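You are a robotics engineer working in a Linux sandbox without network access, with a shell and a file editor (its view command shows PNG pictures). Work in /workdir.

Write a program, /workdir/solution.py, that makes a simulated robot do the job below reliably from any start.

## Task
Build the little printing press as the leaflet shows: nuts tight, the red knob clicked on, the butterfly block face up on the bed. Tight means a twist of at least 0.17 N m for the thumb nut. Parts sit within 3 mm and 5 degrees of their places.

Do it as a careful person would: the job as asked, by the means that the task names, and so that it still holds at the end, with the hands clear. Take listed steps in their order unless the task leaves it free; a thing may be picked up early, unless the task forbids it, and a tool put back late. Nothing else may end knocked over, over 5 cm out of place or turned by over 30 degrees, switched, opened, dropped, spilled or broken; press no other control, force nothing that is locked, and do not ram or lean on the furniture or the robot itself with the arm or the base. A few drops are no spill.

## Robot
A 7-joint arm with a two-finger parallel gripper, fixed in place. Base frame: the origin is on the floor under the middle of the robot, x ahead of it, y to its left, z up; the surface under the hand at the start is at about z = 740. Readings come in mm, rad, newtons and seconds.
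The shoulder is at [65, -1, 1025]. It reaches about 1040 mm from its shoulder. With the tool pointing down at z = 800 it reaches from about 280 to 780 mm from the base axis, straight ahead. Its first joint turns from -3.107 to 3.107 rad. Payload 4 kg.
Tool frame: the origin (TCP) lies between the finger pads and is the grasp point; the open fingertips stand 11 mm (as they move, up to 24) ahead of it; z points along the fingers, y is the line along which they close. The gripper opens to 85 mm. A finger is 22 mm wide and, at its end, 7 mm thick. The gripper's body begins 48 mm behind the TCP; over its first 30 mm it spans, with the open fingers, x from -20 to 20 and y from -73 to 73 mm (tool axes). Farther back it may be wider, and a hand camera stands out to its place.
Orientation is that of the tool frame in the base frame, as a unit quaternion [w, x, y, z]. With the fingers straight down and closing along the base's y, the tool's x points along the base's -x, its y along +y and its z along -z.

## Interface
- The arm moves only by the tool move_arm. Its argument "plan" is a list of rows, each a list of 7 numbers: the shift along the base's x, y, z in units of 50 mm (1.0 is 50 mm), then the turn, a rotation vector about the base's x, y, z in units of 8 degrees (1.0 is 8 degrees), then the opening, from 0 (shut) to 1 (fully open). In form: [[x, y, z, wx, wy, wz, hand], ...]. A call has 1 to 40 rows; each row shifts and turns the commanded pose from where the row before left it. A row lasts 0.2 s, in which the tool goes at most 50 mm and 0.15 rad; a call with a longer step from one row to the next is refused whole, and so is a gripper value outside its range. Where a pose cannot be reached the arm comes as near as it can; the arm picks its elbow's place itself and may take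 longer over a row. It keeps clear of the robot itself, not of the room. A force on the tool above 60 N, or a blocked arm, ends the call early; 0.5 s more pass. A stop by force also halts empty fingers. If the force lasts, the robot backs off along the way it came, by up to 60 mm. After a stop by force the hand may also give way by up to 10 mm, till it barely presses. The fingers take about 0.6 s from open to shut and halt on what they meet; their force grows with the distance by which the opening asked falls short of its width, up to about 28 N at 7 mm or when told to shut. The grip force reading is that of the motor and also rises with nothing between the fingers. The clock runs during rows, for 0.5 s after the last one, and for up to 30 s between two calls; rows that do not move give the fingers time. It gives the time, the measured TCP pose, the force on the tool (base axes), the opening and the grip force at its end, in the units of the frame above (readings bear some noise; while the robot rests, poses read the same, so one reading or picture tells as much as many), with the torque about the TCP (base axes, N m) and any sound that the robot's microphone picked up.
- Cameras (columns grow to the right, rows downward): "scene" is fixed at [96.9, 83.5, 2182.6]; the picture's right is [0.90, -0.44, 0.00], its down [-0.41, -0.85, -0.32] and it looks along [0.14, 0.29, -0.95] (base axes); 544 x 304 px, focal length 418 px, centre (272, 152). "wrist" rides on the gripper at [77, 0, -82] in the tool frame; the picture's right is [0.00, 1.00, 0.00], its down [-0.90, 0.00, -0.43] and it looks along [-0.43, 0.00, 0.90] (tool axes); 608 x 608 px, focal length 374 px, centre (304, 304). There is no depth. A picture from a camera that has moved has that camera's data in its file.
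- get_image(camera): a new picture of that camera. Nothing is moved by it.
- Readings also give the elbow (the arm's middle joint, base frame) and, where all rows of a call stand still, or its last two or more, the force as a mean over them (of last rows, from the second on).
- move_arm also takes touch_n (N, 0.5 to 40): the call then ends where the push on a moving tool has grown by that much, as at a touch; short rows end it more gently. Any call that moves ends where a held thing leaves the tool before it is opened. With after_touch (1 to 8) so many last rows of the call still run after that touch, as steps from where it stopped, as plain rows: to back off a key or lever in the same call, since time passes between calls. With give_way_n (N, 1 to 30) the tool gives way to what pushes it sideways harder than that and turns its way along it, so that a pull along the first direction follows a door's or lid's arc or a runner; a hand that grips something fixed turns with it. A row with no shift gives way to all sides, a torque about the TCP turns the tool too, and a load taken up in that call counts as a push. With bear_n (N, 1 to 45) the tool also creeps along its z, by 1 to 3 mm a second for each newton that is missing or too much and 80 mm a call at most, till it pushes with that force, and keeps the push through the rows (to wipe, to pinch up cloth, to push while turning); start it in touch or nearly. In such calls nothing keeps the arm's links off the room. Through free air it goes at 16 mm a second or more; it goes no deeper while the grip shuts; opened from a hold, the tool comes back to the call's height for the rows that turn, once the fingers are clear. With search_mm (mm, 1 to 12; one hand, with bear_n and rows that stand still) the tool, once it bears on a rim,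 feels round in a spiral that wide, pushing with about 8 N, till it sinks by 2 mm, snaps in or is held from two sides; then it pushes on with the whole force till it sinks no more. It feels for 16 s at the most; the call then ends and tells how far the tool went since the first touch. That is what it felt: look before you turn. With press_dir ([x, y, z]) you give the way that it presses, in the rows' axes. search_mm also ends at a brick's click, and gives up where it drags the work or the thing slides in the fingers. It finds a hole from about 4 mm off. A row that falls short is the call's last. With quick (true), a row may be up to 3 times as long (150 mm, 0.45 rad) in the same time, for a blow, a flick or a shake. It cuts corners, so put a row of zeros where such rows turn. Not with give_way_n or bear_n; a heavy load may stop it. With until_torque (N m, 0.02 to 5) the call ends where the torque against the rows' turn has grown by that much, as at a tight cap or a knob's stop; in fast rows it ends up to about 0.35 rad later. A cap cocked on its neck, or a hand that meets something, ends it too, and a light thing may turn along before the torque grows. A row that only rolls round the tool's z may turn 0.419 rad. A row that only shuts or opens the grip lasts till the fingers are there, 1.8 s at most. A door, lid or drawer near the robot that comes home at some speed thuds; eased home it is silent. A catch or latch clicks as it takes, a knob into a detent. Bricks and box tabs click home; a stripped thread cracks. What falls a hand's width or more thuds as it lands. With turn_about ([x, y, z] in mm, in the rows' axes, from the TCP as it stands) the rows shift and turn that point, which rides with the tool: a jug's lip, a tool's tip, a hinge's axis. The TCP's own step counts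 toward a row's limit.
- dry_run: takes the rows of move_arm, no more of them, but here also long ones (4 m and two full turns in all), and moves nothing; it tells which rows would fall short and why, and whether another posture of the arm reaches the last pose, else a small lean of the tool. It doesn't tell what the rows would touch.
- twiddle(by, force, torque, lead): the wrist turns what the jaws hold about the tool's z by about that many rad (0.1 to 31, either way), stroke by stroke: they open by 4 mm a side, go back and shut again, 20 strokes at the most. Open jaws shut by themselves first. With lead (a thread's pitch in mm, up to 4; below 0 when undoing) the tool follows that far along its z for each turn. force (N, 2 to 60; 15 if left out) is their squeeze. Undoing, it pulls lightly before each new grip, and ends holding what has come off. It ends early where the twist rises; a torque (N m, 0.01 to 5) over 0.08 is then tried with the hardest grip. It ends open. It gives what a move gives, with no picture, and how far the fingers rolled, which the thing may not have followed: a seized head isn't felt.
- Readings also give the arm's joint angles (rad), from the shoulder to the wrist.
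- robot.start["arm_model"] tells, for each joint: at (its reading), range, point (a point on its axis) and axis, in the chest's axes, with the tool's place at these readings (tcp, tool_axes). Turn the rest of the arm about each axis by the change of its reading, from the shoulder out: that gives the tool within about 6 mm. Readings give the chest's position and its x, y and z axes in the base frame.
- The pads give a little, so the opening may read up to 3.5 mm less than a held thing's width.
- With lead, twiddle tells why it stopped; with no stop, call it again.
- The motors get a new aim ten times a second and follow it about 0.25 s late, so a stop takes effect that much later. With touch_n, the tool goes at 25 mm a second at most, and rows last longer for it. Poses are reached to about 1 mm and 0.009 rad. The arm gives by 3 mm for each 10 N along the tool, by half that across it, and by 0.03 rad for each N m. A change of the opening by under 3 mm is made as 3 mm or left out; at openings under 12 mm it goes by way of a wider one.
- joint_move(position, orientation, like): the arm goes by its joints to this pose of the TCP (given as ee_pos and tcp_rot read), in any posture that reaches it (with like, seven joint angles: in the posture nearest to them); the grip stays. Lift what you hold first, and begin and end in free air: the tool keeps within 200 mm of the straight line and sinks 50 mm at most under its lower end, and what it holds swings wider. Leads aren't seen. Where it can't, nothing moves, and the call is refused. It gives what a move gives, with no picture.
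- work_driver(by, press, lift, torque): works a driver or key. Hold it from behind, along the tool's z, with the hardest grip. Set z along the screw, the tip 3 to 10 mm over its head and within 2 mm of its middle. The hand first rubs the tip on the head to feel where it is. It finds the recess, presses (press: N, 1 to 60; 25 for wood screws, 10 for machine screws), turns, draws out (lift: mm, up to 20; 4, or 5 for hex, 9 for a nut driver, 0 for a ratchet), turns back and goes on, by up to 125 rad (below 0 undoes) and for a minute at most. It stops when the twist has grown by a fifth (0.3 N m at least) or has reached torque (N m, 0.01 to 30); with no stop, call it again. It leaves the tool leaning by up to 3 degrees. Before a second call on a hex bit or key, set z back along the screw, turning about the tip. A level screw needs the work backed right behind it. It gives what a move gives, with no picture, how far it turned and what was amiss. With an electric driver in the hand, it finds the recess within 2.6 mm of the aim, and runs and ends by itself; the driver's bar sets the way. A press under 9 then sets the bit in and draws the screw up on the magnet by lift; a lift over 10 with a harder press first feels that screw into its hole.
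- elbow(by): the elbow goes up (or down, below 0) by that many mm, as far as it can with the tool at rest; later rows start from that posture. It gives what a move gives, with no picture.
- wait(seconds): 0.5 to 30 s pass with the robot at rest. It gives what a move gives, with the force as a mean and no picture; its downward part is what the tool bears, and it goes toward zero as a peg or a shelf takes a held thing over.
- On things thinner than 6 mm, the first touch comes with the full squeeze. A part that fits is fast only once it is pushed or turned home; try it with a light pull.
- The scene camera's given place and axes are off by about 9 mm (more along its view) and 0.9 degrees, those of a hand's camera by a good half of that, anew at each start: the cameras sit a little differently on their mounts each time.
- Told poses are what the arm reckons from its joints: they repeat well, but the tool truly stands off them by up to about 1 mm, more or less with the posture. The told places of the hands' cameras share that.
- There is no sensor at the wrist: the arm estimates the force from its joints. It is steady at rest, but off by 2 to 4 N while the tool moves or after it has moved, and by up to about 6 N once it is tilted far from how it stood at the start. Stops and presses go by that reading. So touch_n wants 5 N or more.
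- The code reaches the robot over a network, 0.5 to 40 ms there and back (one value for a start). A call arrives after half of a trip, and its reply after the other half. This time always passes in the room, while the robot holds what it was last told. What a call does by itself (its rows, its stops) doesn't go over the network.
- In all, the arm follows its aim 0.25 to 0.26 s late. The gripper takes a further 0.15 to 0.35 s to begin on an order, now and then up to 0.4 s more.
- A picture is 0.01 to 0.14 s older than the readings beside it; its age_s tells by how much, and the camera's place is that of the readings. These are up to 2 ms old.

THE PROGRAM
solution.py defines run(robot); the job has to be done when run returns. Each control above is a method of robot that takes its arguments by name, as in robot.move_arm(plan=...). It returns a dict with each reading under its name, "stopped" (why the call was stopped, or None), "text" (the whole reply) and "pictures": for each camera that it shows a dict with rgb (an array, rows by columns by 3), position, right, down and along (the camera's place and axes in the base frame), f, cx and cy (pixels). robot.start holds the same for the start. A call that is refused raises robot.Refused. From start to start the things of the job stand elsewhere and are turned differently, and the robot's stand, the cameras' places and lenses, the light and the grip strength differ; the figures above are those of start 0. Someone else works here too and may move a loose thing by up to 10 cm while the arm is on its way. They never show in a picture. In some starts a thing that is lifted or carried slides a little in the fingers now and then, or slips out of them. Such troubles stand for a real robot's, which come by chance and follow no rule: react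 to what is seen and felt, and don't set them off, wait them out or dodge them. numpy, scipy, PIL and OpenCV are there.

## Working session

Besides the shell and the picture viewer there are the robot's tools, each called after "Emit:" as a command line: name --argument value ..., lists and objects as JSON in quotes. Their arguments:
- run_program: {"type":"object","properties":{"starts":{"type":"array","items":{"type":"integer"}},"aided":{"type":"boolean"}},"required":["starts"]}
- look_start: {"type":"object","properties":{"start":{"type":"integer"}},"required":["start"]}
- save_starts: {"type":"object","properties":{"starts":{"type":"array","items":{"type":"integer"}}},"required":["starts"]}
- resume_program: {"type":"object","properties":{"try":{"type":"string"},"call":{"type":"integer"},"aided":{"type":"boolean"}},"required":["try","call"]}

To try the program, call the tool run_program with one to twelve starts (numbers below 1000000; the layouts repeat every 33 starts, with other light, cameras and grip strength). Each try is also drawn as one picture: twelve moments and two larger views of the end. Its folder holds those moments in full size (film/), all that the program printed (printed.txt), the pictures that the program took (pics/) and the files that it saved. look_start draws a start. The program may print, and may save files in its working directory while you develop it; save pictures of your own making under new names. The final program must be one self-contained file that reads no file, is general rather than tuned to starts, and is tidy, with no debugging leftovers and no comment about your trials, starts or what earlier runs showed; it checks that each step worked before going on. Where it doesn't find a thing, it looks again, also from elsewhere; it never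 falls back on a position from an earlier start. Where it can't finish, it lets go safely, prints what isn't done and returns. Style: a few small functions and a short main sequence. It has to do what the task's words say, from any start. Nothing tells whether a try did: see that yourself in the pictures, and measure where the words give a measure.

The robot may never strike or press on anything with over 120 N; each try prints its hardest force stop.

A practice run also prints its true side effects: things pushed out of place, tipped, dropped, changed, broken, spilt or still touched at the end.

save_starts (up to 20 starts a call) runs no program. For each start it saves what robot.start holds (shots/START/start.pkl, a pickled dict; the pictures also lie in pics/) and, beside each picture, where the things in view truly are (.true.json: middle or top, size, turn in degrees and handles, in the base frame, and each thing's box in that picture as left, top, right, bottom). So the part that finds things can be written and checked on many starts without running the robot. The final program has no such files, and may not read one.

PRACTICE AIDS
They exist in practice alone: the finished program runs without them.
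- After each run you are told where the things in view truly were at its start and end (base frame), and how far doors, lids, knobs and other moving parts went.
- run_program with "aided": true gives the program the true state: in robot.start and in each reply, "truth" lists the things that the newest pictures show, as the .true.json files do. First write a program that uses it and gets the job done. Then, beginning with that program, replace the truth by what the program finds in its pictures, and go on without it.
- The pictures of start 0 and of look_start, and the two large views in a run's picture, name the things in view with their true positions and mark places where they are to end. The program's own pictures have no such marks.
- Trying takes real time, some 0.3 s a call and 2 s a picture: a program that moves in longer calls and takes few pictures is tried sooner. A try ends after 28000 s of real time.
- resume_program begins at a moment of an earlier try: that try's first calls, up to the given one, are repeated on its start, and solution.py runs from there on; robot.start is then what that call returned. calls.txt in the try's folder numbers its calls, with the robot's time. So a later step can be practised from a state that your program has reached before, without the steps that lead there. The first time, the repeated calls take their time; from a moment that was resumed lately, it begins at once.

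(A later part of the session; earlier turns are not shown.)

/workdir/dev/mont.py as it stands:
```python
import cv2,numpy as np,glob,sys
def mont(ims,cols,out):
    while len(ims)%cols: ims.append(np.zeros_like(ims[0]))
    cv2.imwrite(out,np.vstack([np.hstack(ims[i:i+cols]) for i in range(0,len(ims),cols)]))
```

```bash
cd /workdir && cat src/10_geometry.py src/20_parts.py src/30_arm.py
```

```text
"""Builds the little printing press.

The hand camera finds the board, the base and the parts by fitting their shapes to the edges in its pictures. Each step
of the leaflet then takes a part, turns it upright if need be, puts it in by sight and touch, and looks at the result.
After a mishap the table is looked over again and the step is repeated. The main sequence is at the end of this file.
"""
from contextlib import suppress
from functools import cached_property, lru_cache
from itertools import islice, product

import cv2
import numpy as np
from numpy.linalg import inv, norm
from scipy.spatial import ConvexHull
from scipy.spatial.transform import Rotation

# ---------------------------------------------------------------- geometry (mm, degrees, 4 x 4 poses)

X, Y, Z = np.eye(3)


def unit(v):
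    return v / np.maximum(norm(v, axis=-1, keepdims=True), 1e-9)


def pose(at=(0, 0, 0), turn=(0, 0, 0)):
    """A pose from a place and a rotation vector or a rotation matrix."""
    T = np.eye(4)
    T[:3, :3] = turn if np.ndim(turn) == 2 else cv2.Rodrigues(np.radians(np.array(turn, float)))[0]
    T[:3, 3] = at
    return T


def axes(at, y, z):
    return pose(at, np.array([np.cross(y, z), y, z]).T)


def apply(T, points):
    return np.asarray(points, float) @ T[:3, :3].T + T[:3, 3]


def rotvec(T):
    return Rotation.from_matrix(T[:3, :3]).as_rotvec(degrees=True)


def offset(A, B):
    """The shift and the turn that take pose A to pose B."""
    return np.r_[B[:3, 3] - A[:3, 3], rotvec(B @ inv(A))]


def apart(A, B):
    return norm(A[:3, 3] - B[:3, 3])


def nudge(T, step):
    """The pose shifted, and turned about its own place, by a step such as `offset` gives."""
    return pose(T[:3, 3] + step[:3], pose(turn=step[3:])[:3, :3] @ T[:3, :3])


def heading(v):
    return np.degrees(np.arctan2(v[1], v[0]))


def angle(a, b):
    return np.degrees(np.arctan2(norm(np.cross(a, b)), a @ b))


def swing(a, b):
    """The shortest turn that takes direction a to direction b."""
    return unit(np.cross(a, b) + 1e-7 * np.cross(a, (1, 2, 0))) * angle(a, b)


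def box(x, y, z):
    """Corners of a box; each side is a (from, to) pair or a centred length."""
    return np.array(list(product(*[s if np.ndim(s) else (-s / 2, s / 2) for s in (x, y, z)])), float)


def ring(diameter, z, at=(0, 0), sides=32):
    a = np.arange(sides) * 2 * np.pi / sides
    return np.c_[at[0] + diameter / 2 * np.cos(a), at[1] + diameter / 2 * np.sin(a), np.full(sides, z)]


def rod(diameter, z0, z1, at=(0, 0), sides=32):
    return np.r_[ring(diameter, z0, at, sides), ring(diameter, z1, at, sides)]


def shaft(diameter, x0, x1):
    return rod(diameter, x0, x1)[:, ::-1]


class Shape:
    """A union of convex solids with closed lines drawn on them, and points along all its edges."""

    def __init__(self, solids, lines=(), spacing=2.0):
        self.solids, self.corners, self.planes = solids, np.concatenate(solids), []
        edges = [(a, b, n, n, 0) for line, n in lines for a, b in zip(line, np.roll(line, 1, 0))]
        for corners in solids:
            hull = ConvexHull(corners)
            self.planes.append(np.unique(hull.equations.round(5) + 0.0, axis=0))
            for i, (face, others) in enumerate(zip(hull.simplices, hull.neighbors)):
                for k, j in enumerate(others):
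                    m, n = hull.equations[[i, j], :3]
                    if i < j and m @ n < 0.9999:
                        edges.append((corners[face[k - 1]], corners[face[k - 2]], m, n, 1))
        rows = []
        for a, b, m, n, solid in edges:
            count = int(np.ceil(norm(b - a) / spacing))
            rows += [np.r_[a + (b - a) * (k + 0.5) / count, (b - a) / count, m, n, solid] for k in range(count)]
        points, steps, left, right, solid = np.split(np.array(rows), (3, 6, 9, 12), axis=1)
        drawn, corner = solid[:, 0] == 0, (left * right).sum(1) < 0.8
        around = (left + right, left - right, right - left)
        filled = np.array([self.distance(points + 0.2 * unit(d)) < 0 for d in around])
        keep = drawn | ~filled.any(0) | (corner & (filled.sum(0) == 2) & ~filled[0])
        self.points, self.steps, self.left, self.right = points[keep], steps[keep], left[keep], right[keep]
        self.sharp = (drawn | corner)[keep]
        sparse = points[np.unique((points / 3).round(), axis=0, return_index=True)[1]]
        self.probes = np.r_[self.corners, sparse, [corners.mean(0) for corners in solids]]
        self.low, self.high = self.corners.min(0), self.corners.max(0)

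    def distance(self, points):
        return np.min([(points @ p[:, :3].T + p[:, 3]).max(1) for p in self.planes], axis=0)

    def crossings(self, points, rays):
        """For each solid, after how many of their lengths the rays from the points enter it and leave it."""
        for p in self.planes:
            slope = rays @ p[:, :3].T + 1e-9
            t = -(points @ p[:, :3].T + p[:, 3] + 0.15) / slope
            yield np.where(slope < 0, t, 0).max(1, initial=0), np.where(slope > 0, t, 1).min(1, initial=1)

    def hides(self, points, eye):
        return np.any([enter < leave for enter, leave in self.crossings(points, eye - points)], axis=0)

    def edges(self, eye):
        """Which edge points show from the eye."""
        a, b = (((eye - self.points) * n).sum(1) > 0 for n in (self.left, self.right))
        index = np.flatnonzero((a != b) | (self.sharp & a & b))
        return index[~self.hides(self.points[index], eye)]


def clearance(shape, T, obstacles, enough=12.0):
    """The least gap between a shape and some (shape, pose) obstacles, counted up to `enough`."""
    gap = enough
    for other, U in obstacles:
        for a, b, M in ((shape, other, inv(U) @ T), (other, shape, inv(T) @ U)):
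            points = apply(M, a.probes)
            points = points[((points > b.low - gap) & (points < b.high + gap)).all(1)]
            if len(points):
                gap = min(gap, b.distance(points).min())
    return gap


def relief(points, obstacles, ceiling=900.0):
    """The points, set down from the ceiling on whatever lies under them."""
    above = points.reshape(-1, 3) * (1, 1, 0) + Z * ceiling
    fall = np.ones(len(above))
    for shape, T in obstacles:
        corners = apply(T, shape.corners)
        near = ((above > corners.min(0)) & (above < corners.max(0)))[:, :2].all(1)
        for enter, leave in shape.crossings(apply(inv(T), above[near]), -ceiling * T[2, :3]):
            fall[near] = np.minimum(fall[near], np.where(enter < leave, enter, 1))
    return (above - ceiling * fall[:, None] * Z).reshape(points.shape)
# ---------------------------------------------------------------- the hand and the parts

SIDES = (-1, 1)
BOARD_TOP = 749.0
MOUNT = pose((77, 0, -81.8), Rotation.from_matrix([[0, -0.9028, -0.43], [1, 0, 0], [0, -0.43, 0.9028]]).as_matrix())


def fingertip(opening):
    """How far the fingertips stand ahead of the TCP."""
    return np.sqrt(57.15 ** 2 - (opening / 2 - 4.9) ** 2) - 32


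@lru_cache(None)
def jaws(opening):
    """The fingers and the palm: what the camera sees of the hand."""
    t, h = fingertip(opening), opening / 2
    finger = [box(22, (h, h + 7.5), (t - 38, t)), box(16, (h + 7, h + 13), (t - 45, t - 7)),
              box(28, (h, h + 13), (t - 52, t - 38)),
              np.r_[box(18, (h + 13, h + 31), (t - 58, t - 43)), box(18, (54, 70), (-96, -80))],
              np.r_[box(39, (h - 2, h + 12), (t - 56, t - 50)), box(39, (8, 18), (-86, -78))]]
    palm = np.r_[box(34, 30, (-49, -48)), box(34, 86, (-105, -75))]
    return Shape(finger + [solid * (1, -1, 1) for solid in finger] + [palm], spacing=50)


@lru_cache(None)
def hand(opening):
    """The whole hand with its wrist and camera: what has to stay clear of things."""
    return Shape(jaws(opening).solids + [rod(84, -320, -104, sides=8), box((-57, -30), 44, (-123, -83)),
                                         box((60, 105), 44, (-118, -78)), box((0, 80), 104, (-176, -147))], spacing=3)


def grasp(point, closing, approach, width, depth):
    """The tool's pose with the fingertips `depth` past the point."""
    return axes(point + approach * (depth - fingertip(width)), closing, approach)


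def leaning(towards, degrees):
    """A way down that leans by so much."""
    return np.sin(np.radians(degrees)) * towards - np.cos(np.radians(degrees)) * Z


def holes(diameter, height, places):
    return [(ring(diameter, s * height / 2, at), s * Z) for s in SIDES for at in places]


class Kind:
    """A kind of part. Its own z is up, as it sits in the press.

    grip, grasps: the width and the grasps that put it in place; pinches: (point, closing axis, width) for moving it;
    rests: directions that may point up; turns: axes of half turns that leave it as it was; axis: that of a round part;
    spins: the turns about that axis with which it may go in; entry: the length of its way into its place;
    seat: how much of that may be left where it counts as in; tips: a lean from which it settles upright by itself;
    sure: the merit from which a good sighting of it is beyond doubt.
    """

    def __init__(self, name, shape, colours, rests, grip=0, grasps=(), pinches=(), turns=(), axis=None,
                 spins=(), entry=0, seat=4, tips=0, sure=35):
        self.name, self.shape, self.colours, self.grip, self.axis = name, shape, colours, grip, axis
        self.entry, self.seat, self.tips, self.sure = entry, seat, tips, sure
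        self.grasps = [g @ pose(turn=Z * a) for g in grasps for a in (0, 180)]
        self.pinches, self.rests = pinches, unit(np.array(rests, float))
        self.turns = [np.eye(4)] + [pose(turn=t * 180) for t in turns]
        self.spins = [pose(turn=axis * a) for a in spins] or [T for T in self.turns if T[2, 2] > 0]
        extent = shape.high - shape.low
        self.size = norm(extent)
        self.likenesses = [pose(turn=R) for R in Rotation.create_group("O").as_matrix()
                           if np.allclose(abs(R) @ extent, extent, atol=3)]


# Ranges of log(red / green), log(green / blue) and log(brightness), each counted from the colour of the board.
TEAL, NAVY = ((-2, -0.22), (-0.32, 0.1), (-4, 1)), ((-2, -0.22), (-2, -0.33), (-4, 1))
BLUE, RED = ((-2, -0.25), (-0.6, -0.2), (-4, 1)), ((0.3, 3), (-0.5, 0.15), (-4, 1))
BRASS, WHITE = ((-0.2, 0.32), (0.25, 3), (-4, 1)), ((-0.2, -0.04), (-0.4, -0.12), (-0.45, 1))
STEEL, BLACK = ((-0.2, -0.03), (-0.3, -0.06), (-1.3, -0.1)), ((-0.2, -0.03), (-0.3, -0.08), (-4, -0.45))

WING = [(0, 3), (4, 6.6), (10, 12), (16, 14.2), (19.2, 13.5), (19.9, 10.5), (16.6, 4.2), (11.6, 0), (10, -1.2),
        (12.4, -3), (13.2, -6.5), (11.7, -10.8), (7, -12.8), (3, -11.3), (0.8, -7)]
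BUTTERFLY = np.array([(x, y, 5) for x, y in WING] + [(-x, y, 5) for x, y in WING[:0:-1]])
POSTS = [(44.5 * a, 25 * b) for a in SIDES for b in SIDES]
O, OVER, ROUND = np.zeros(3), pose(turn=X * 180), [pose(turn=Z * a)[:3, 0] for a in range(0, 180, 15)]
PANELS = [(np.array([(x, y, 0), (x + 100.7, y, 0), (x + 100.7, y + 86, 0), (x, y + 86, 0)]), Z)
          for x, y in ((-201.4, 15), (-100.7, 101), (0, 15), (100.7, 101))]

TABLE = Shape([box(3000, 3000, (-100, -9))], spacing=500)
BOARD = Shape([box(780, 330, (-9, 0))], spacing=4)
CRADLES = Shape([box((x - w, x + w), (-107, -63), (0, 16)) for x, w in ((200, 30), (-260, 30), (341, 15))], spacing=4)
LEAFLET = Shape([box(420, (6, 303), (-12, 0))], PANELS, spacing=6)
BASE = Kind("base", Shape([box(100, 100, (0, 3.7)), box(159.5, 169.5, (3.7, 15.3))]
                          + [rod(5.8, 15.3, 128, at, 16) for at in POSTS]
                          + [box(71.5, (59.8 * s, 68.2 * s), (15.3, 55.5)) for s in SIDES]
                          + [box((30.3 * a, 35.8 * a), (59.8 * s, 68.2 * s), (55.5, 60.5))
                             for a in SIDES for s in SIDES], spacing=2.5),
            [BLACK, STEEL], [Z], turns=[Z])
FRAME = Kind("side frame",
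             Shape([box(23.6, 71.6, (-46.5, -41.5)), box(13.7, 15, (-41.5, -27.7))]
                   + [box(13.7, (7.5 * s, 35.8 * s), (-41.5, 46.5)) for s in SIDES],
                   holes(7.4, 93, [(0, -25), (0, 25)])),
             [TEAL], [Z, (1, 0, -0.056), (1, 0, 0.2), (1, 0, -0.3), (1, 0, 0.7), (0.4, 0, 1), (0, 0.3, 1), Y, -Z],
             72, [grasp(Z * 46.5, Y, -Z, 72, 18)],
             [(Z * z, Y, 72) for z in (0, 25)] + [(Y * y + Z * z, X, 14) for y in (-22, 22) for z in (0, 25)]
             + [(Z * 36, X, 14)], [Z], entry=113)
DRIVE = Kind("drive roller", Shape([shaft(30, -35.5, 35.5), shaft(13.8, -54, -35.5), shaft(13.8, 35.5, 54),
                                    shaft(8.8, 54, 68.3)]),
             [STEEL], [Z], 30, [grasp(O, Y, -Z, 30, 5.5)], [(O, Y, 30)], axis=X, entry=82)
BED = Kind("bed", Shape([box(57.6, 179.6, 8)], spacing=3),
           [WHITE], [Z, X, (0.3, 0, 1), (0.8, 0, 1), (0, 0.2, 1), (0, 0.45, 1), (0, 0.8, 1), (0.4, 0.4, 1)], 58,
           [grasp(Y * 46.8 * s, X, leaning(-Y * s, 8), 58, 0.8) for s in SIDES],
           [(Y * y, closing, width) for y in (0, -40, 40, -78, 78) for closing, width in ((X, 58), (Z, 8))],
           [X, Y, Z], entry=5)
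ROLLER = Kind("top roller", Shape([shaft(29.6, -35.5, 35.5)] + [shaft(13.8, 35.5 * s, 54 * s) for s in SIDES]),
              [NAVY], [Z], 30, [grasp(O, Y, -Z, 30, 5.5)], [(O, Y, 30)], [Z], axis=X, entry=44)
BEARING = Kind("bearing block",
               Shape([box(13, 13.9, (-10.7, -1.2)), box(15.3, 13.9, (-1.2, 10.7))]
                     + [box((7.65 * s, 10.15 * s), 21.4, (-1.2, 10.7)) for s in SIDES], spacing=1.2),
               [BRASS], [Z, -Z, X, Y, (0.93, 0, 0.36), (0, 0.93, 0.36)], 21, [grasp(Z * 11, X, -Z, 21, 9)],
               [(Z * 4, X, 21), (Z * 4, Y, 22)], [Z], entry=22, tips=12)
BAR = Kind("bridge bar", Shape([box(13.7, 71.8, 10)], holes(7.4, 10, [(0, -25), (0, 25)])),
           [RED], [Z, X, (0.37, 0, 0.93), (0, 0.18, 1)], 14, [grasp(O, X, -Z, 14, 3)],
           [(O, X, 14), (O, Y, 72), (O, Z, 10)], [Z], entry=20, tips=30)
NUT = Kind("thumb nut", Shape([rod(23, -6.5, 6.5)], holes(6.4, 13, [(0, 0)]), 1.5),
           [BRASS], [Z, X, (0.55, 0, 0.84)], 23, [grasp(O, d, -Z, 23, 3.5) for d in ROUND],
           [(O, d, 23) for d in ROUND] + [(O, Z, 13)], axis=Z, spins=range(0, 360, 30), entry=10, seat=7.5, tips=30)
KNOB = Kind("knob", Shape([shaft(43, -8, 8), shaft(20, -13.2, -8)], [(ring(10.6, -13.2)[:, ::-1], -X)]),
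            [RED], [Z, X, -X, (1, 0, 0.4), (-1, 0, 0.4)], 44,
            [grasp(O, Y, leaning(-X, a), 44, 6) for a in (25, 15, 10, 35)],
            [(O, Y, 44), (Z * 13, X, 16)], axis=X, spins=(0, -20, 20), entry=14, seat=7)
BLOCK = Kind("butterfly block", Shape([box(45.7, 45.7, 10)], [(BUTTERFLY, Z)]),
             [BLUE, BRASS], [Z, -Z, X] + [Z + 0.38 * s * side for side in (X, Y) for s in SIDES], 46,
             [grasp(Y * -4, X, -Z, 46, 3), grasp(Y * -4, X, leaning(Y, 8), 46, 1.8)], [(O, X, 46), (O, Y, 46)],
             sure=85)

# The leaflet's steps in their order: a kind and its place in the frame of the base.
STEPS = ([(FRAME, (44.5 * s, 0, 62.5)) for s in SIDES]
         + [(DRIVE, (0, 0, 41)), (BED, (0, 0, 60)), (ROLLER, (0, 0, 79))]
         + [(BEARING, (44.5 * s, 0, 97)) for s in SIDES] + [(BAR, (44.5 * s, 0, 114)) for s in SIDES]
         + [(NUT, (*POSTS[i], 125.5)) for i in (0, 3, 1, 2)]
         + [(KNOB, (68, 0, 41)), (BLOCK, (0, -55, 69))])


# ---------------------------------------------------------------- the arm

SHOULDER = np.array([60.0, 0.0, 1025.0])
UPPER_ARM, FOREARM, WRIST_TO_TCP = 420.8, 314.3, 309.5


class Trouble(Exception):
    """Something didn't go as planned."""


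def bearing(point):
    return heading(point - SHOULDER)


def down(head, lean=0.0):
    """The tool pointing down with the camera's side towards `head`, the fingers leaning that way by `lean`."""
    return pose(turn=Z * head) @ pose(turn=X * 180) @ pose(turn=Y * lean)


def posture(T):
    """With the elbow up: the distance from shoulder to wrist, and the angles of the last three joints."""
    w = T[:3, 3] - WRIST_TO_TCP * T[:3, 2] - SHOULDER
    d, side = norm(w), unit(np.cross(Z, w))
    bend = np.arccos(np.clip((UPPER_ARM ** 2 + d ** 2 - FOREARM ** 2) / (2 * UPPER_ARM * d), -1, 1))
    forearm = unit(w - UPPER_ARM / d * (np.cos(bend) * w + np.sin(bend) * np.cross(w, side)))
    hinge = unit(np.cross(forearm, T[:3, 2]))
    return d, angle(hinge, side), angle(forearm, T[:3, 2]), heading((-hinge @ T[:3, 1], hinge @ T[:3, 0]))


def reachable(T):
    span, twist, flex, roll = posture(T)
    return 250 < span < 723.5 and twist < 100 and 15 < flex < 110 and abs(roll) < 160


def polar(T):
    """Bearing, radius, height, tilt and roll: a straight line in these keeps the last joint off its stop."""
    local = pose(turn=-Z * bearing(T[:3, 3])) @ T
    tilt, roll = swing(-Z, local[:3, 2]), posture(T)[3]
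    spin = heading((pose(turn=-tilt) @ local)[:3, 0])
    radius = norm((T[:3, 3] - SHOULDER)[:2])
    return np.r_[bearing(T[:3, 3]), radius, T[2, 3], tilt[:2], roll + (spin - roll + 180) % 360 - 180]


def arc(A, B):
    """Poses on a way from A to B that goes round the shoulder."""
    a, b = polar(A), polar(B)
    count = 1 + int(max(np.abs(b - a) / (4, 40, 40, 7, 7, 7)))
    return [pose((*SHOULDER[:2], 0), Z * c[0]) @ pose((c[1], 0, c[2]), (c[3], c[4], 0)) @ down(c[5])
            for c in np.linspace(a, b, count + 1)[1:]]


class Arm:
    """T is the tool's measured pose, aim the commanded one, from which the rows count."""

    def __init__(self, robot):
        self.robot, self.opening, self.heard = robot, 85.0, ""
        self.read(robot.start)
        self.aim = self.T

    def read(self, reply):
        self.reply, self.heard = reply, self.heard + str(reply.get("heard") or "")
        self.T = pose(reply["ee_pos"], Rotation.from_quat(np.roll(reply["tcp_rot"], -1)).as_matrix())
        return reply

    def fail(self, why):
        self.aim = self.T
        raise Trouble(why)

    def send(self, steps, expected="as much as was asked", **options):
        """Runs the rows; tells whether the expected kind of stop ended them."""
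        plan = [[*map(float, step / (50, 50, 50, 8, 8, 8)), float(self.opening) / 85] for step in steps]
        for i in range(0, len(plan), 40):
            reply = self.read(self.robot.move_arm(plan=plan[i:i + 40], **options))
            if "out of reach" in reply["text"] or reply["stopped"] and expected not in reply["stopped"]:
                self.fail(reply["stopped"] or "a pose is out of reach")
            if reply["stopped"]:
                return True
        return False

    def rows(self, path, step):
        """Cuts the way through the poses into rows of at most `step`, and takes the aim along."""
        for B in path:
            d, self.aim = offset(self.aim, B), B
            count = 1 + int(max(norm(d[:3]) / step, norm(d[3:]) / 8.4))
            yield from [d / count] * count

    def follow(self, path, step=40.0, rest=0):
        """Moves through the poses in free air; where it ends off the last one, goes there from where it stands."""
        for _ in range(3):
            self.send([*self.rows(path, step)] + [np.zeros(6)] * rest)
            lag = offset(self.aim, self.T)
            if norm(lag[:3]) < (2.5 if rest else 6) and norm(lag[3:]) < 4:
                self.aim = nudge(self.aim, lag / 4)
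                return
            note("LAG", np.round(lag, 1), rest)
            self.aim, path, step, rest = self.T if rest else self.aim, path[-1:], 10, 2
        self.fail("the arm didn't get to its aim")

    def shift(self, by, step=10):
        self.follow([pose(by) @ self.aim], step)

    def push(self, by, force):
        """Moves straight on till the tool meets the force; tells whether it did."""
        count = 1 + int(norm(by) / 40)
        touched = self.send([np.r_[by / count, O]] * count, touch_n=force)
        self.aim = pose(unit(by) * (unit(by) @ offset(self.aim, self.T)[:3]) if touched else by) @ self.aim
        return touched

    def feel(self, way):
        """Bears that way on a rim and feels round for the hole."""
        self.send([np.zeros(6)] * 3, expected="", bear_n=9, search_mm=3, press_dir=way.tolist())
        self.aim = self.T

    def wipe(self, by):
        """Moves sideways while it bears down."""
        self.send([np.r_[by / 12, O]] * 12, expected="", bear_n=8, press_dir=[0, 0, -1])
        self.aim = self.T

    def grip(self, opening):
        self.opening = min(opening, 85)
        self.send([np.zeros(6)] * 3)
        return self.reply["opening"]

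    def screw(self, at, by, torque):
        """Turns the nut there on and rolls the wrist back; gives the turn and whether the torque was reached."""
        self.follow([pose(at) @ down(heading(self.aim[:3, 0]))], step=8, rest=1)
        reply = self.read(self.robot.twiddle(by=float(by), lead=1, torque=torque))
        note("twiddle", round(by, 1), torque, reply["fingers rolled"], np.round(self.T[:3, 3] - at, 1), (reply["stopped"] or "")[:30], self.heard)
        self.aim, self.opening = self.T, reply["opening"]
        if self.opening < NUT.grip or norm(self.T[:3, 3] - at) > 6:
            self.fail("the fingers lost a thumb nut")
        rolls = np.linspace(0, np.degrees(0.8 - reply["joint angles"][6]), 4)[1:]
        self.follow([self.aim @ pose(turn=-Z * roll) for roll in rolls], rest=1)
        return reply["fingers rolled"], "torque" in (reply["stopped"] or "")

    def wound(self):
        """Whether the arm has got into a posture in which a joint may run into its stop."""
        return abs(self.reply["joint angles"][2]) > 1.2 or abs(self.reply["joint angles"][4]) > 2.2

    def unwind(self, T):
        """Goes to a pose close by with the elbow up, where the arm finds a way to."""
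        like = np.radians([bearing(T[:3, 3]), 20, 0, 85, 0, 80, posture(T)[3]])
        turn = np.roll(Rotation.from_matrix(T[:3, :3]).as_quat(), 1)
        with suppress(self.robot.Refused):
            self.read(self.robot.joint_move(position=T[:3, 3].tolist(), orientation=turn.tolist(), like=like.tolist()))
        self.aim = self.T
```

Emit:
run_program --starts '[362,363,364,365,366,367,368,369,370,371]'

```text
start 362: the program ran to its end; ended at 1975 s after 696 calls; force stops 0; side effects: none; picture: runs/044_start362/film.png
truly, at the start (base frame, mm): press base middle [460.0, 446.0, 813.0], turned -45.0 degrees; side frame middle [393.0, 699.0, 795.0], turned 73.0 degrees; bearing block middle [235.0, 601.0, 760.0], turned 77.0 degrees; bridge bar middle [107.0, 540.0, 754.0], turned -125.0 degrees; side frame middle [720.0, 206.0, 795.0], turned -66.0 degrees; bearing block middle [585.0, 242.0, 760.0], turned -162.0 degrees; bridge bar middle [711.0, 294.0, 754.0], turned 173.0 degrees; drive roller middle [525.0, 220.0, 774.0], turned -135.0 degrees; top roller middle [196.0, 549.0, 774.0], turned -135.0 degrees; press bed middle [301.0, 478.0, 753.0], turned -43.0 degrees; butterfly printing block middle [555.0, 351.0, 754.0], turned -3.0 degrees; thumb nut middle [175.0, 726.0, 751.0], turned 85.0 degrees; thumb nut middle [292.0, 330.0, 752.0], turned -64.0 degrees; thumb nut middle [634.0, 192.0, 755.0], turned -82.0 degrees; thumb nut middle [416.0, 203.0, 752.0], turned 144.0 degrees; drive knob middle [622.0, 123.0, 781.0], turned -135.0 degrees
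truly, at the end (base frame, mm): press base middle [460.0, 446.0, 813.0], turned -45.0 degrees; side frame middle [429.0, 478.0, 811.0], turned 135.0 degrees; bearing block middle [429.0, 479.0, 846.0], turned 135.0 degrees; bridge bar middle [429.0, 477.0, 863.0], turned 135.0 degrees; side frame middle [492.0, 415.0, 811.0], turned -45.0 degrees; bearing block middle [493.0, 415.0, 846.0], turned 135.0 degrees; bridge bar middle [492.0, 415.0, 863.0], turned -45.0 degrees; drive roller middle [465.0, 442.0, 790.0], turned -135.0 degrees; top roller middle [461.0, 447.0, 828.0], turned -135.0 degrees; press bed middle [461.0, 446.0, 809.0], turned -45.0 degrees; butterfly printing block middle [422.0, 408.0, 818.0], turned -45.0 degrees; thumb nut middle [474.0, 397.0, 874.0], turned 151.0 degrees; thumb nut middle [411.0, 460.0, 874.0], turned -62.0 degrees; thumb nut middle [447.0, 495.0, 874.0], turned -69.0 degrees; thumb nut middle [509.0, 432.0, 874.0], turned 125.0 degrees; drive knob middle [506.0, 401.0, 790.0], turned -136.0 degrees

start 363: the program ran to its end; ended at 2196 s after 840 calls; force stops 0; side effects: none; picture: runs/044_start363/film.png
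truly, at the start (base frame, mm): press base middle [291.0, 455.0, 813.0], turned -22.0 degrees; side frame middle [149.0, 655.0, 795.0], turned 103.0 degrees; bearing block middle [97.0, 698.0, 760.0], turned -175.0 degrees; bridge bar middle [170.0, 777.0, 752.0], turned -54.0 degrees; side frame middle [465.0, 420.0, 795.0], turned -39.0 degrees; bearing block middle [534.0, 375.0, 760.0], turned -12.0 degrees; bridge bar middle [319.0, 220.0, 754.0], turned -143.0 degrees; drive roller middle [353.0, 252.0, 774.0], turned -134.0 degrees; top roller middle [10.0, 567.0, 774.0], turned -133.0 degrees; press bed middle [118.0, 501.0, 753.0], turned -41.0 degrees; butterfly printing block middle [580.0, 296.0, 754.0], turned -112.0 degrees; thumb nut middle [9.0, 748.0, 755.0], turned 0.0 degrees; thumb nut middle [-12.0, 516.0, 755.0], turned 43.0 degrees; thumb nut middle [499.0, 301.0, 755.0], turned -177.0 degrees; thumb nut middle [422.0, 354.0, 755.0], turned 92.0 degrees; drive knob middle [454.0, 160.0, 781.0], turned -133.0 degrees
truly, at the end (base frame, mm): press base middle [291.0, 455.0, 813.0], turned -22.0 degrees; side frame middle [250.0, 472.0, 811.0], turned 158.0 degrees; bearing block middle [250.0, 472.0, 846.0], turned -22.0 degrees; bridge bar middle [333.0, 438.0, 863.0], turned 158.0 degrees; side frame middle [332.0, 439.0, 811.0], turned -22.0 degrees; bearing block middle [333.0, 439.0, 846.0], turned -22.0 degrees; bridge bar middle [250.0, 472.0, 863.0], turned -22.0 degrees; drive roller middle [297.0, 454.0, 790.0], turned -112.0 degrees; top roller middle [291.0, 455.0, 828.0], turned 68.0 degrees; press bed middle [292.0, 456.0, 809.0], turned -22.0 degrees; butterfly printing block middle [271.0, 404.0, 818.0], turned -22.0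 degrees; thumb nut middle [323.0, 416.0, 874.0], turned -26.0 degrees; thumb nut middle [260.0, 495.0, 874.0], turned 15.0 degrees; thumb nut middle [342.0, 462.0, 874.0], turned -171.0 degrees; thumb nut middle [241.0, 449.0, 874.0], turned 96.0 degrees; press board middle [258.0, 453.0, 753.0], turned -43.0 degrees

start 364: the program ran to its end; ended at 1738 s after 605 calls; force stops 0; side effects: none; picture: runs/044_start364/film.png
truly, at the start (base frame, mm): press base middle [497.0, 398.0, 813.0], turned 143.0 degrees; side frame middle [607.0, 552.0, 795.0], turned 82.0 degrees; bearing block middle [325.0, 649.0, 760.0], turned 155.0 degrees; bridge bar middle [305.0, 574.0, 754.0], turned 54.0 degrees; side frame middle [754.0, 360.0, 795.0], turned 130.0 degrees; bearing block middle [515.0, 211.0, 760.0], turned 110.0 degrees; bridge bar middle [697.0, 255.0, 754.0], turned -36.0 degrees; drive roller middle [596.0, 220.0, 774.0], turned -136.0 degrees; top roller middle [266.0, 549.0, 774.0], turned -136.0 degrees; press bed middle [372.0, 478.0, 753.0], turned -43.0 degrees; butterfly printing block middle [629.0, 281.0, 754.0], turned -128.0 degrees; thumb nut middle [260.0, 678.0, 755.0], turned 171.0 degrees; thumb nut middle [179.0, 537.0, 755.0], turned -91.0 degrees; thumb nut middle [752.0, 124.0, 755.0], turned 20.0 degrees; thumb nut middle [758.0, 250.0, 755.0], turned 173.0 degrees; drive knob middle [693.0, 123.0, 781.0], turned -135.0 degrees
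truly, at the end (base frame, mm): press base middle [497.0, 398.0, 813.0], turned 143.0 degrees; side frame middle [533.0, 371.0, 811.0], turned 143.0 degrees; bearing block middle [462.0, 425.0, 846.0], turned 143.0 degrees; bridge bar middle [461.0, 426.0, 863.0], turned -37.0 degrees; side frame middle [462.0, 425.0, 811.0], turned -37.0 degrees; bearing block middle [533.0, 371.0, 846.0], turned 143.0 degrees; bridge bar middle [532.0, 372.0, 863.0], turned -37.0 degrees; top roller middle [498.0, 398.0, 828.0], turned 53.0 degrees; press bed middle [497.0, 399.0, 809.0], turned -37.0 degrees; butterfly printing block middle [531.0, 442.0, 818.0], turned 142.0 degrees; thumb nut middle [477.0, 445.0, 874.0], turned 129.0 degrees; thumb nut middle [446.0, 405.0, 874.0], turned -135.0 degrees; thumb nut middle [517.0, 351.0, 874.0], turned 34.0 degrees; thumb nut middle [547.0, 391.0, 874.0], turned -171.0 degrees; drive knob middle [445.0, 437.0, 790.0], turned 53.0 degrees; press board middle [510.0, 425.0, 753.0], turned -45.0 degrees

start 365: the program ran to its end; ended at 1823 s after 610 calls; force stops 0; side effects: none; picture: runs/044_start365/film.png
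truly, at the start (base frame, mm): press base middle [487.0, 430.0, 813.0], turned 137.0 degrees; side frame middle [553.0, 531.0, 795.0], turned 43.0 degrees; bearing block middle [282.0, 669.0, 760.0], turned 72.0 degrees; bridge bar middle [256.0, 728.0, 754.0], turned 133.0 degrees; side frame middle [576.0, 289.0, 795.0], turned 40.0 degrees; bearing block middle [562.0, 115.0, 760.0], turned -158.0 degrees; bridge bar middle [712.0, 351.0, 754.0], turned -129.0 degrees; drive roller middle [529.0, 222.0, 774.0], turned -134.0 degrees; top roller middle [187.0, 539.0, 774.0], turned -134.0 degrees; press bed middle [295.0, 472.0, 753.0], turned -41.0 degrees; butterfly printing block middle [606.0, 51.0, 754.0], turned -162.0 degrees; thumb nut middle [102.0, 557.0, 755.0], turned 143.0 degrees; thumb nut middle [363.0, 295.0, 755.0], turned 130.0 degrees; thumb nut middle [428.0, 231.0, 755.0], turned 29.0 degrees; thumb nut middle [453.0, 189.0, 755.0], turned -147.0 degrees; drive knob middle [630.0, 130.0, 781.0], turned -133.0 degrees
truly, at the end (base frame, mm): press base middle [487.0, 430.0, 813.0], turned 137.0 degrees; side frame middle [454.0, 460.0, 811.0], turned 137.0 degrees; bearing block middle [454.0, 460.0, 846.0], turned 137.0 degrees; bridge bar middle [455.0, 459.0, 863.0], turned 137.0 degrees; side frame middle [519.0, 399.0, 811.0], turned -43.0 degrees; bearing block middle [518.0, 399.0, 846.0], turned -43.0 degrees; bridge bar middle [519.0, 399.0, 863.0], turned -43.0 degrees; top roller middle [486.0, 429.0, 828.0], turned 47.0 degrees; press bed middle [488.0, 430.0, 809.0], turned -43.0 degrees; butterfly printing block middle [526.0, 471.0, 818.0], turned 137.0 degrees; thumb nut middle [472.0, 478.0, 874.0], turned 85.0 degrees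; thumb nut middle [536.0, 417.0, 874.0], turned 112.0 degrees; thumb nut middle [437.0, 442.0, 874.0], turned 72.0 degrees; thumb nut middle [502.0, 381.0, 874.0], turned -136.0 degrees; drive knob middle [439.0, 474.0, 790.0], turned 46.0 degrees; press board middle [435.0, 424.0, 753.0], turned -43.0 degrees

start 366: the program ran to its end; ended at 1742 s after 586 calls; force stops 0; side effects: none; picture: runs/044_start366/film.png
truly, at the start (base frame, mm): press base middle [374.0, 85.0, 813.0], turned -88.0 degrees; side frame middle [510.0, 286.0, 795.0], turned -90.0 degrees; bearing block middle [315.0, 341.0, 760.0], turned 164.0 degrees; bridge bar middle [604.0, 483.0, 753.0], turned -132.0 degrees; side frame middle [604.0, -89.0, 795.0], turned -10.0 degrees; bearing block middle [449.0, -60.0, 760.0], turned 87.0 degrees; bridge bar middle [517.0, -64.0, 754.0], turned -77.0 degrees; drive roller middle [377.0, -116.0, 774.0], turned 179.0 degrees; top roller middle [376.0, 350.0, 774.0], turned 179.0 degrees; press bed middle [401.0, 225.0, 753.0], turned -88.0 degrees; butterfly printing block middle [318.0, -189.0, 754.0], turned 12.0 degrees; thumb nut middle [363.0, 510.0, 746.0], turned -70.0 degrees; thumb nut middle [607.0, 355.0, 755.0], turned -107.0 degrees; thumb nut middle [450.0, -172.0, 755.0], turned 67.0 degrees; thumb nut middle [587.0, -174.0, 755.0], turned 130.0 degrees; drive knob middle [377.0, -253.0, 781.0], turned 180.0 degrees
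truly, at the end (base frame, mm): press base middle [374.0, 85.0, 813.0], turned -88.0 degrees; side frame middle [373.0, 130.0, 811.0], turned -88.0 degrees; bearing block middle [376.0, 41.0, 846.0], turned 92.0 degrees; bridge bar middle [375.0, 41.0, 863.0], turned 92.0 degrees; side frame middle [376.0, 41.0, 811.0], turned 92.0 degrees; bearing block middle [374.0, 130.0, 846.0], turned 92.0 degrees; bridge bar middle [372.0, 130.0, 863.0], turned -88.0 degrees; drive roller middle [375.0, 79.0, 790.0], turned -178.0 degrees; top roller middle [375.0, 85.0, 828.0], turned -178.0 degrees; press bed middle [375.0, 86.0, 809.0], turned -88.0 degrees; butterfly printing block middle [320.0, 83.0, 818.0], turned -88.0 degrees; thumb nut middle [350.0, 40.0, 874.0], turned -148.0 degrees; thumb nut middle [398.0, 131.0, 874.0], turned -160.0 degrees; thumb nut middle [348.0, 129.0, 874.0], turned 101.0 degrees; thumb nut middle [400.0, 42.0, 874.0], turned 147.0 degrees; press board middle [461.0, 90.0, 753.0], turned -90.0 degrees

start 367: the program ran to its end; ended at 1632 s after 514 calls; force stops 0; side effects: none; picture: runs/044_start367/film.png
truly, at the start (base frame, mm): press base middle [390.0, 375.0, 813.0], turned -45.0 degrees; side frame middle [248.0, 569.0, 795.0], turned -129.0 degrees; bearing block middle [267.0, 630.0, 760.0], turned -150.0 degrees; bridge bar middle [234.0, 694.0, 754.0], turned -15.0 degrees; side frame middle [580.0, 247.0, 795.0], turned 77.0 degrees; bearing block middle [485.0, 57.0, 760.0], turned 51.0 degrees; bridge bar middle [507.0, 179.0, 754.0], turned -128.0 degrees; drive roller middle [454.0, 149.0, 774.0], turned -135.0 degrees; top roller middle [125.0, 478.0, 774.0], turned -135.0 degrees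; press bed middle [231.0, 407.0, 753.0], turned -43.0 degrees; butterfly printing block middle [443.0, 247.0, 754.0], turned -51.0 degrees; thumb nut middle [29.0, 617.0, 746.0], turned -3.0 degrees; thumb nut middle [361.0, 614.0, 746.0], turned -128.0 degrees; thumb nut middle [621.0, 88.0, 755.0], turned 105.0 degrees; thumb nut middle [401.0, 117.0, 755.0], turned -175.0 degrees; drive knob middle [552.0, 53.0, 781.0], turned -135.0 degrees
truly, at the end (base frame, mm): press base middle [390.0, 376.0, 813.0], turned -45.0 degrees; side frame middle [358.0, 407.0, 811.0], turned -45.0 degrees; bearing block middle [359.0, 407.0, 846.0], turned 135.0 degrees; bridge bar middle [421.0, 344.0, 863.0], turned -45.0 degrees; side frame middle [421.0, 344.0, 811.0], turned -45.0 degrees; bearing block middle [422.0, 344.0, 846.0], turned 135.0 degrees; bridge bar middle [357.0, 407.0, 863.0], turned -45.0 degrees; drive roller middle [395.0, 370.0, 790.0], turned -135.0 degrees; top roller middle [390.0, 376.0, 828.0], turned -135.0 degrees; press bed middle [390.0, 376.0, 809.0], turned -45.0 degrees; butterfly printing block middle [351.0, 337.0, 818.0], turned -45.0 degrees; thumb nut middle [376.0, 425.0, 874.0], turned -111.0 degrees; thumb nut middle [340.0, 389.0, 874.0], turned -143.0 degrees; thumb nut middle [403.0, 326.0, 874.0], turned 114.0 degrees; thumb nut middle [439.0, 362.0, 874.0], turned -163.0 degrees; drive knob middle [437.0, 329.0, 790.0], turned -135.0 degrees

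start 368: the program ran to its end; ended at 1672 s after 570 calls; force stops 0; side effects: none; picture: runs/044_start368/film.png
truly, at the start (base frame, mm): press base middle [269.0, 395.0, 813.0], turned 129.0 degrees; side frame middle [317.0, 583.0, 795.0], turned 13.0 degrees; bearing block middle [363.0, 705.0, 751.0], turned -36.0 degrees; bridge bar middle [168.0, 759.0, 754.0], turned 125.0 degrees; side frame middle [608.0, 356.0, 795.0], turned 63.0 degrees; bearing block middle [403.0, 158.0, 760.0], turned 21.0 degrees; bridge bar middle [566.0, 320.0, 754.0], turned 53.0 degrees; drive roller middle [419.0, 255.0, 774.0], turned -136.0 degrees; top roller middle [90.0, 584.0, 774.0], turned -136.0 degrees; press bed middle [195.0, 513.0, 753.0], turned -43.0 degrees; butterfly printing block middle [601.0, 232.0, 754.0], turned 166.0 degrees; thumb nut middle [6.0, 629.0, 755.0], turned 96.0 degrees; thumb nut middle [21.0, 568.0, 755.0], turned 51.0 degrees; thumb nut middle [487.0, 247.0, 755.0], turned -117.0 degrees; thumb nut middle [494.0, 190.0, 755.0], turned 149.0 degrees; drive knob middle [516.0, 159.0, 781.0], turned -135.0 degrees
truly, at the end (base frame, mm): press base middle [269.0, 395.0, 813.0], turned 129.0 degrees; side frame middle [296.0, 360.0, 811.0], turned 129.0 degrees; bearing block middle [242.0, 430.0, 846.0], turned -52.0 degrees; bridge bar middle [241.0, 430.0, 863.0], turned 129.0 degrees; side frame middle [241.0, 430.0, 811.0], turned 128.0 degrees; bearing block middle [297.0, 360.0, 846.0], turned -51.0 degrees; bridge bar middle [297.0, 360.0, 863.0], turned 129.0 degrees; drive roller middle [264.0, 401.0, 790.0], turned 38.0 degrees; top roller middle [269.0, 395.0, 828.0], turned -142.0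 degrees; press bed middle [269.0, 396.0, 809.0], turned -51.0 degrees; butterfly printing block middle [312.0, 429.0, 818.0], turned 129.0 degrees; thumb nut middle [260.0, 445.0, 874.0], turned 41.0 degrees; thumb nut middle [221.0, 414.0, 874.0], turned 29.0 degrees; thumb nut middle [316.0, 375.0, 874.0], turned -111.0 degrees; thumb nut middle [277.0, 344.0, 874.0], turned -117.0 degrees; drive knob middle [228.0, 447.0, 790.0], turned 38.0 degrees

start 369: the program ran to its end; ended at 1809 s after 635 calls; force stops 0; side effects: none; picture: runs/044_start369/film.png
truly, at the start (base frame, mm): press base middle [291.0, 429.0, 813.0], turned -38.0 degrees; side frame middle [305.0, 701.0, 795.0], turned -74.0 degrees; bearing block middle [211.0, 690.0, 760.0], turned -138.0 degrees; bridge bar middle [221.0, 780.0, 754.0], turned -75.0 degrees; side frame middle [528.0, 455.0, 795.0], turned -170.0 degrees; bearing block middle [494.0, 267.0, 760.0], turned 107.0 degrees; bridge bar middle [612.0, 297.0, 754.0], turned -7.0 degrees; drive roller middle [419.0, 255.0, 774.0], turned -136.0 degrees; top roller middle [90.0, 584.0, 774.0], turned -136.0 degrees; press bed middle [154.0, 494.0, 753.0], turned 130.0 degrees; butterfly printing block middle [477.0, 393.0, 754.0], turned 42.0 degrees; thumb nut middle [28.0, 729.0, 751.0], turned -136.0 degrees; thumb nut middle [139.0, 631.0, 755.0], turned -112.0 degrees; thumb nut middle [480.0, 90.0, 755.0], turned 6.0 degrees; thumb nut middle [332.0, 277.0, 755.0], turned -31.0 degrees; drive knob middle [516.0, 159.0, 781.0], turned -135.0 degrees
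truly, at the end (base frame, mm): press base middle [291.0, 428.0, 813.0], turned -38.0 degrees; side frame middle [257.0, 456.0, 811.0], turned 142.0 degrees; bearing block middle [257.0, 456.0, 846.0], turned 142.0 degrees; bridge bar middle [256.0, 456.0, 863.0], turned -38.0 degrees; side frame middle [327.0, 401.0, 811.0], turned -38.0 degrees; bearing block middle [327.0, 402.0, 846.0], turned 142.0 degrees; bridge bar middle [326.0, 401.0, 863.0], turned -38.0 degrees; drive roller middle [297.0, 425.0, 790.0], turned -128.0 degrees; top roller middle [292.0, 429.0, 828.0], turned -128.0 degrees; press bed middle [292.0, 429.0, 809.0], turned 142.0 degrees; butterfly printing block middle [258.0, 386.0, 818.0], turned -38.0 degrees; thumb nut middle [272.0, 476.0, 874.0], turned 58.0 degrees; thumb nut middle [342.0, 420.0, 874.0], turned -153.0 degrees; thumb nut middle [311.0, 381.0, 874.0], turned 15.0 degrees; thumb nut middle [241.0, 436.0, 874.0], turned -41.0 degrees; press board middle [333.0, 460.0, 753.0], turned -45.0 degrees

start 370: the program ran to its end; ended at 1672 s after 542 calls; force stops 0; side effects: none; picture: runs/044_start370/film.png
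truly, at the start (base frame, mm): press base middle [325.0, 312.0, 813.0], turned 139.0 degrees; side frame middle [234.0, 528.0, 795.0], turned 115.0 degrees; bearing block middle [228.0, 746.0, 751.0], turned 169.0 degrees; bridge bar middle [45.0, 450.0, 754.0], turned 95.0 degrees; side frame middle [684.0, 163.0, 795.0], turned 137.0 degrees; bearing block middle [551.0, 298.0, 760.0], turned -180.0 degrees; bridge bar middle [531.0, 196.0, 754.0], turned -16.0 degrees; drive roller middle [454.0, 149.0, 774.0], turned -136.0 degrees; top roller middle [125.0, 478.0, 774.0], turned -136.0 degrees; press bed middle [231.0, 407.0, 753.0], turned -43.0 degrees; butterfly printing block middle [366.0, 151.0, 754.0], turned -92.0 degrees; thumb nut middle [127.0, 549.0, 755.0], turned 76.0 degrees; thumb nut middle [272.0, 694.0, 752.0], turned -97.0 degrees; thumb nut middle [426.0, 107.0, 755.0], turned 179.0 degrees; thumb nut middle [635.0, 288.0, 755.0], turned 169.0 degrees; drive knob middle [552.0, 53.0, 781.0], turned -135.0 degrees
truly, at the end (base frame, mm): press base middle [325.0, 312.0, 813.0], turned 139.0 degrees; side frame middle [359.0, 283.0, 811.0], turned -41.0 degrees; bearing block middle [291.0, 342.0, 846.0], turned 139.0 degrees; bridge bar middle [291.0, 341.0, 863.0], turned 139.0 degrees; side frame middle [291.0, 341.0, 811.0], turned -41.0 degrees; bearing block middle [358.0, 283.0, 846.0], turned 139.0 degrees; bridge bar middle [358.0, 283.0, 863.0], turned -41.0 degrees; drive roller middle [319.0, 317.0, 790.0], turned 50.0 degrees; top roller middle [325.0, 312.0, 828.0], turned -131.0 degrees; press bed middle [325.0, 312.0, 809.0], turned -41.0 degrees; butterfly printing block middle [361.0, 354.0, 818.0], turned 139.0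 degrees; thumb nut middle [275.0, 322.0, 874.0], turned 32.0 degrees; thumb nut middle [307.0, 360.0, 874.0], turned 58.0 degrees; thumb nut middle [375.0, 302.0, 874.0], turned 166.0 degrees; thumb nut middle [342.0, 264.0, 874.0], turned 153.0 degrees; drive knob middle [274.0, 355.0, 790.0], turned 50.0 degrees

start 371: the program ran to its end; ended at 1789 s after 611 calls; force stops 0; side effects: none; picture: runs/044_start371/film.png
truly, at the start (base frame, mm): press base middle [471.0, 36.0, 813.0], turned -5.0 degrees; side frame middle [550.0, 171.0, 795.0], turned 75.0 degrees; bearing block middle [284.0, 276.0, 751.0], turned 163.0 degrees; bridge bar middle [644.0, 280.0, 747.0], turned 163.0 degrees; side frame middle [560.0, -184.0, 795.0], turned -21.0 degrees; bearing block middle [483.0, -273.0, 760.0], turned 88.0 degrees; bridge bar middle [526.0, -334.0, 754.0], turned -150.0 degrees; drive roller middle [377.0, -166.0, 774.0], turned 179.0 degrees; top roller middle [376.0, 300.0, 774.0], turned 179.0 degrees; press bed middle [385.0, 190.0, 753.0], turned 89.0 degrees; butterfly printing block middle [474.0, -179.0, 754.0], turned 35.0 degrees; thumb nut middle [462.0, 424.0, 755.0], turned -79.0 degrees; thumb nut middle [600.0, 299.0, 755.0], turned -2.0 degrees; thumb nut middle [532.0, -272.0, 755.0], turned 170.0 degrees; thumb nut middle [582.0, -336.0, 755.0], turned -1.0 degrees; drive knob middle [377.0, -303.0, 781.0], turned 180.0 degrees
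truly, at the end (base frame, mm): press base middle [471.0, 36.0, 813.0], turned -5.0 degrees; side frame middle [427.0, 40.0, 811.0], turned -5.0 degrees; bearing block middle [427.0, 40.0, 846.0], turned 175.0 degrees; bridge bar middle [426.0, 40.0, 863.0], turned -5.0 degrees; side frame middle [515.0, 32.0, 811.0], turned -5.0 degrees; bearing block middle [516.0, 32.0, 846.0], turned 175.0 degrees; bridge bar middle [515.0, 32.0, 863.0], turned -5.0 degrees; drive roller middle [477.0, 36.0, 790.0], turned -95.0 degrees; top roller middle [471.0, 36.0, 828.0], turned 85.0 degrees; press bed middle [471.0, 37.0, 809.0], turned 175.0 degrees; butterfly printing block middle [467.0, -19.0, 818.0], turned -5.0 degrees; thumb nut middle [429.0, 65.0, 874.0], turned -134.0 degrees; thumb nut middle [517.0, 57.0, 874.0], turned -24.0 degrees; thumb nut middle [424.0, 15.0, 874.0], turned -103.0 degrees; thumb nut middle [513.0, 7.0, 874.0], turned 6.0 degrees; drive knob middle [536.0, 31.0, 790.0], turned -95.0 degrees
```

```bash
cd /workdir; ls runs/044_start363; ls runs/044_start363/film; for s in 362 363 364 365 366 367 368 369 370 371; do echo $s $(cat runs/044_start$s/printed.txt | wc -c); done; sed -n 1,60p dev/raw.py; tail -5 runs/044_start363/calls.txt | cut -c1-300; cat dev/end.py
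```

```text
calls.txt
film
film.png
pics
printed.txt
solution.py
00_0s.png
01_56s.png
02_123s.png
03_213s.png
04_303s.png
05_470s.png
06_647s.png
07_987s.png
08_1198s.png
09_1549s.png
10_1837s.png
11_2196s.png
362 0
363 0
364 0
365 0
366 0
367 0
368 0
369 0
370 0
371 0
"""raw.py RUN size cols n n n ... : pictures of a clean run by call number (a-b gives a range)"""
import sys,glob,json;sys.path.insert(0,'/workdir/dev')
from mont import *
def table(run):
    d=glob.glob(f'/workdir/runs/{run}*')[0]
    calls=[l.split() for l in open(d+'/calls.txt')]
    ns=[(int(c[0]),float(c[1])) for c in calls if c[3]=='get_image']
    pics=sorted(glob.glob(d+'/pics/*.png'),key=lambda f:int(f.split('/')[-1].split('_')[0]))
    return dict(zip([n for n,t in ns[::-1]],zip(pics[::-1],[t for n,t in ns[::-1]])))
if __name__=='__main__':
    tb=table(sys.argv[1]); size=int(sys.argv[2]); ims=[]
    for a in sys.argv[4:]:
        lo,hi=(map(int,a.split('-')) if '-' in a else (int(a),int(a)))
        for n in sorted(tb):
            if lo<=n<=hi:
                im=cv2.resize(cv2.imread(tb[n][0]),(size,size),interpolation=cv2.INTER_AREA)
                for c,w in (((255,255,255),3),((0,0,0),1)): cv2.putText(im,f'{n} {tb[n][1]:.0f}s',(4,14),0,.45,c,w)
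                ims.append(im)
    mont(ims,int(sys.argv[3]),'/workdir/pics/a.png')
833 2191.6 s move_arm
834 2191.6 s get_image
835 2194.3 s move_arm
836 2194.4 s get_image
837 2195.7 s move_arm
"""true offsets of the parts from their places, from an aided log"""
import sys,pickle,glob,numpy as np
np.set_printoptions(suppress=True,precision=1,linewidth=200)
PL={'side frame':[(s*44.5,0,811.5) for s in(-1,1)],'bearing block':[(s*44.5,0,846) for s in(-1,1)],'bridge bar':[(s*44.5,0,863) for s in(-1,1)],
    'drive roller':[(7,0,790)],'top roller':[(0,0,828)],'press bed':[(0,0,809)],'butterfly printing block':[(0,-55,818)],'drive knob':[(65.4,0,790)],
    'thumb nut':[(a*44.5,b*25,874.5) for a in(-1,1) for b in(-1,1)]}
def series(name):
    L=pickle.load(open(glob.glob(f'/workdir/runs/{name}*')[0]+'/log.pkl','rb')); base=None
    for n,ts in L['truth']:
        base=next((t for t in ts or [] if t['name']=='press base'),base)
        if not base: continue
        a=np.radians(base['yaw']); R=np.array([[np.cos(a),np.sin(a),0],[-np.sin(a),np.cos(a),0],[0,0,1]])
        for t in ts or []:
            if t['name'] in PL:
                p=R@(np.array(t['centre'])-(*base['centre'][:2],0)); i=np.argmin([np.linalg.norm(p-q) for q in PL[t['name']]]); d=p-PL[t['name']][i]
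                if np.linalg.norm(d)<12: yield n,t['name'],i,d,(t['yaw']-base['yaw']+45)%90-45
if __name__=='__main__':
  for name in sys.argv[1:]:
    last={}; bed=[]
    for n,k,i,d,yaw in series(name):
        last[k,i]=(d,yaw)
        if k=='press bed' and (not bed or abs(bed[-1][1]-d[1])>.25): bed.append((n,round(float(d[1]),1)))
    print(name,'bed y',bed); print('   '+' '.join(f"{k.split()[-1]}{d}{'' if 'nut' in k else round(y)}" for (k,i),(d,y) in last.items()))
```

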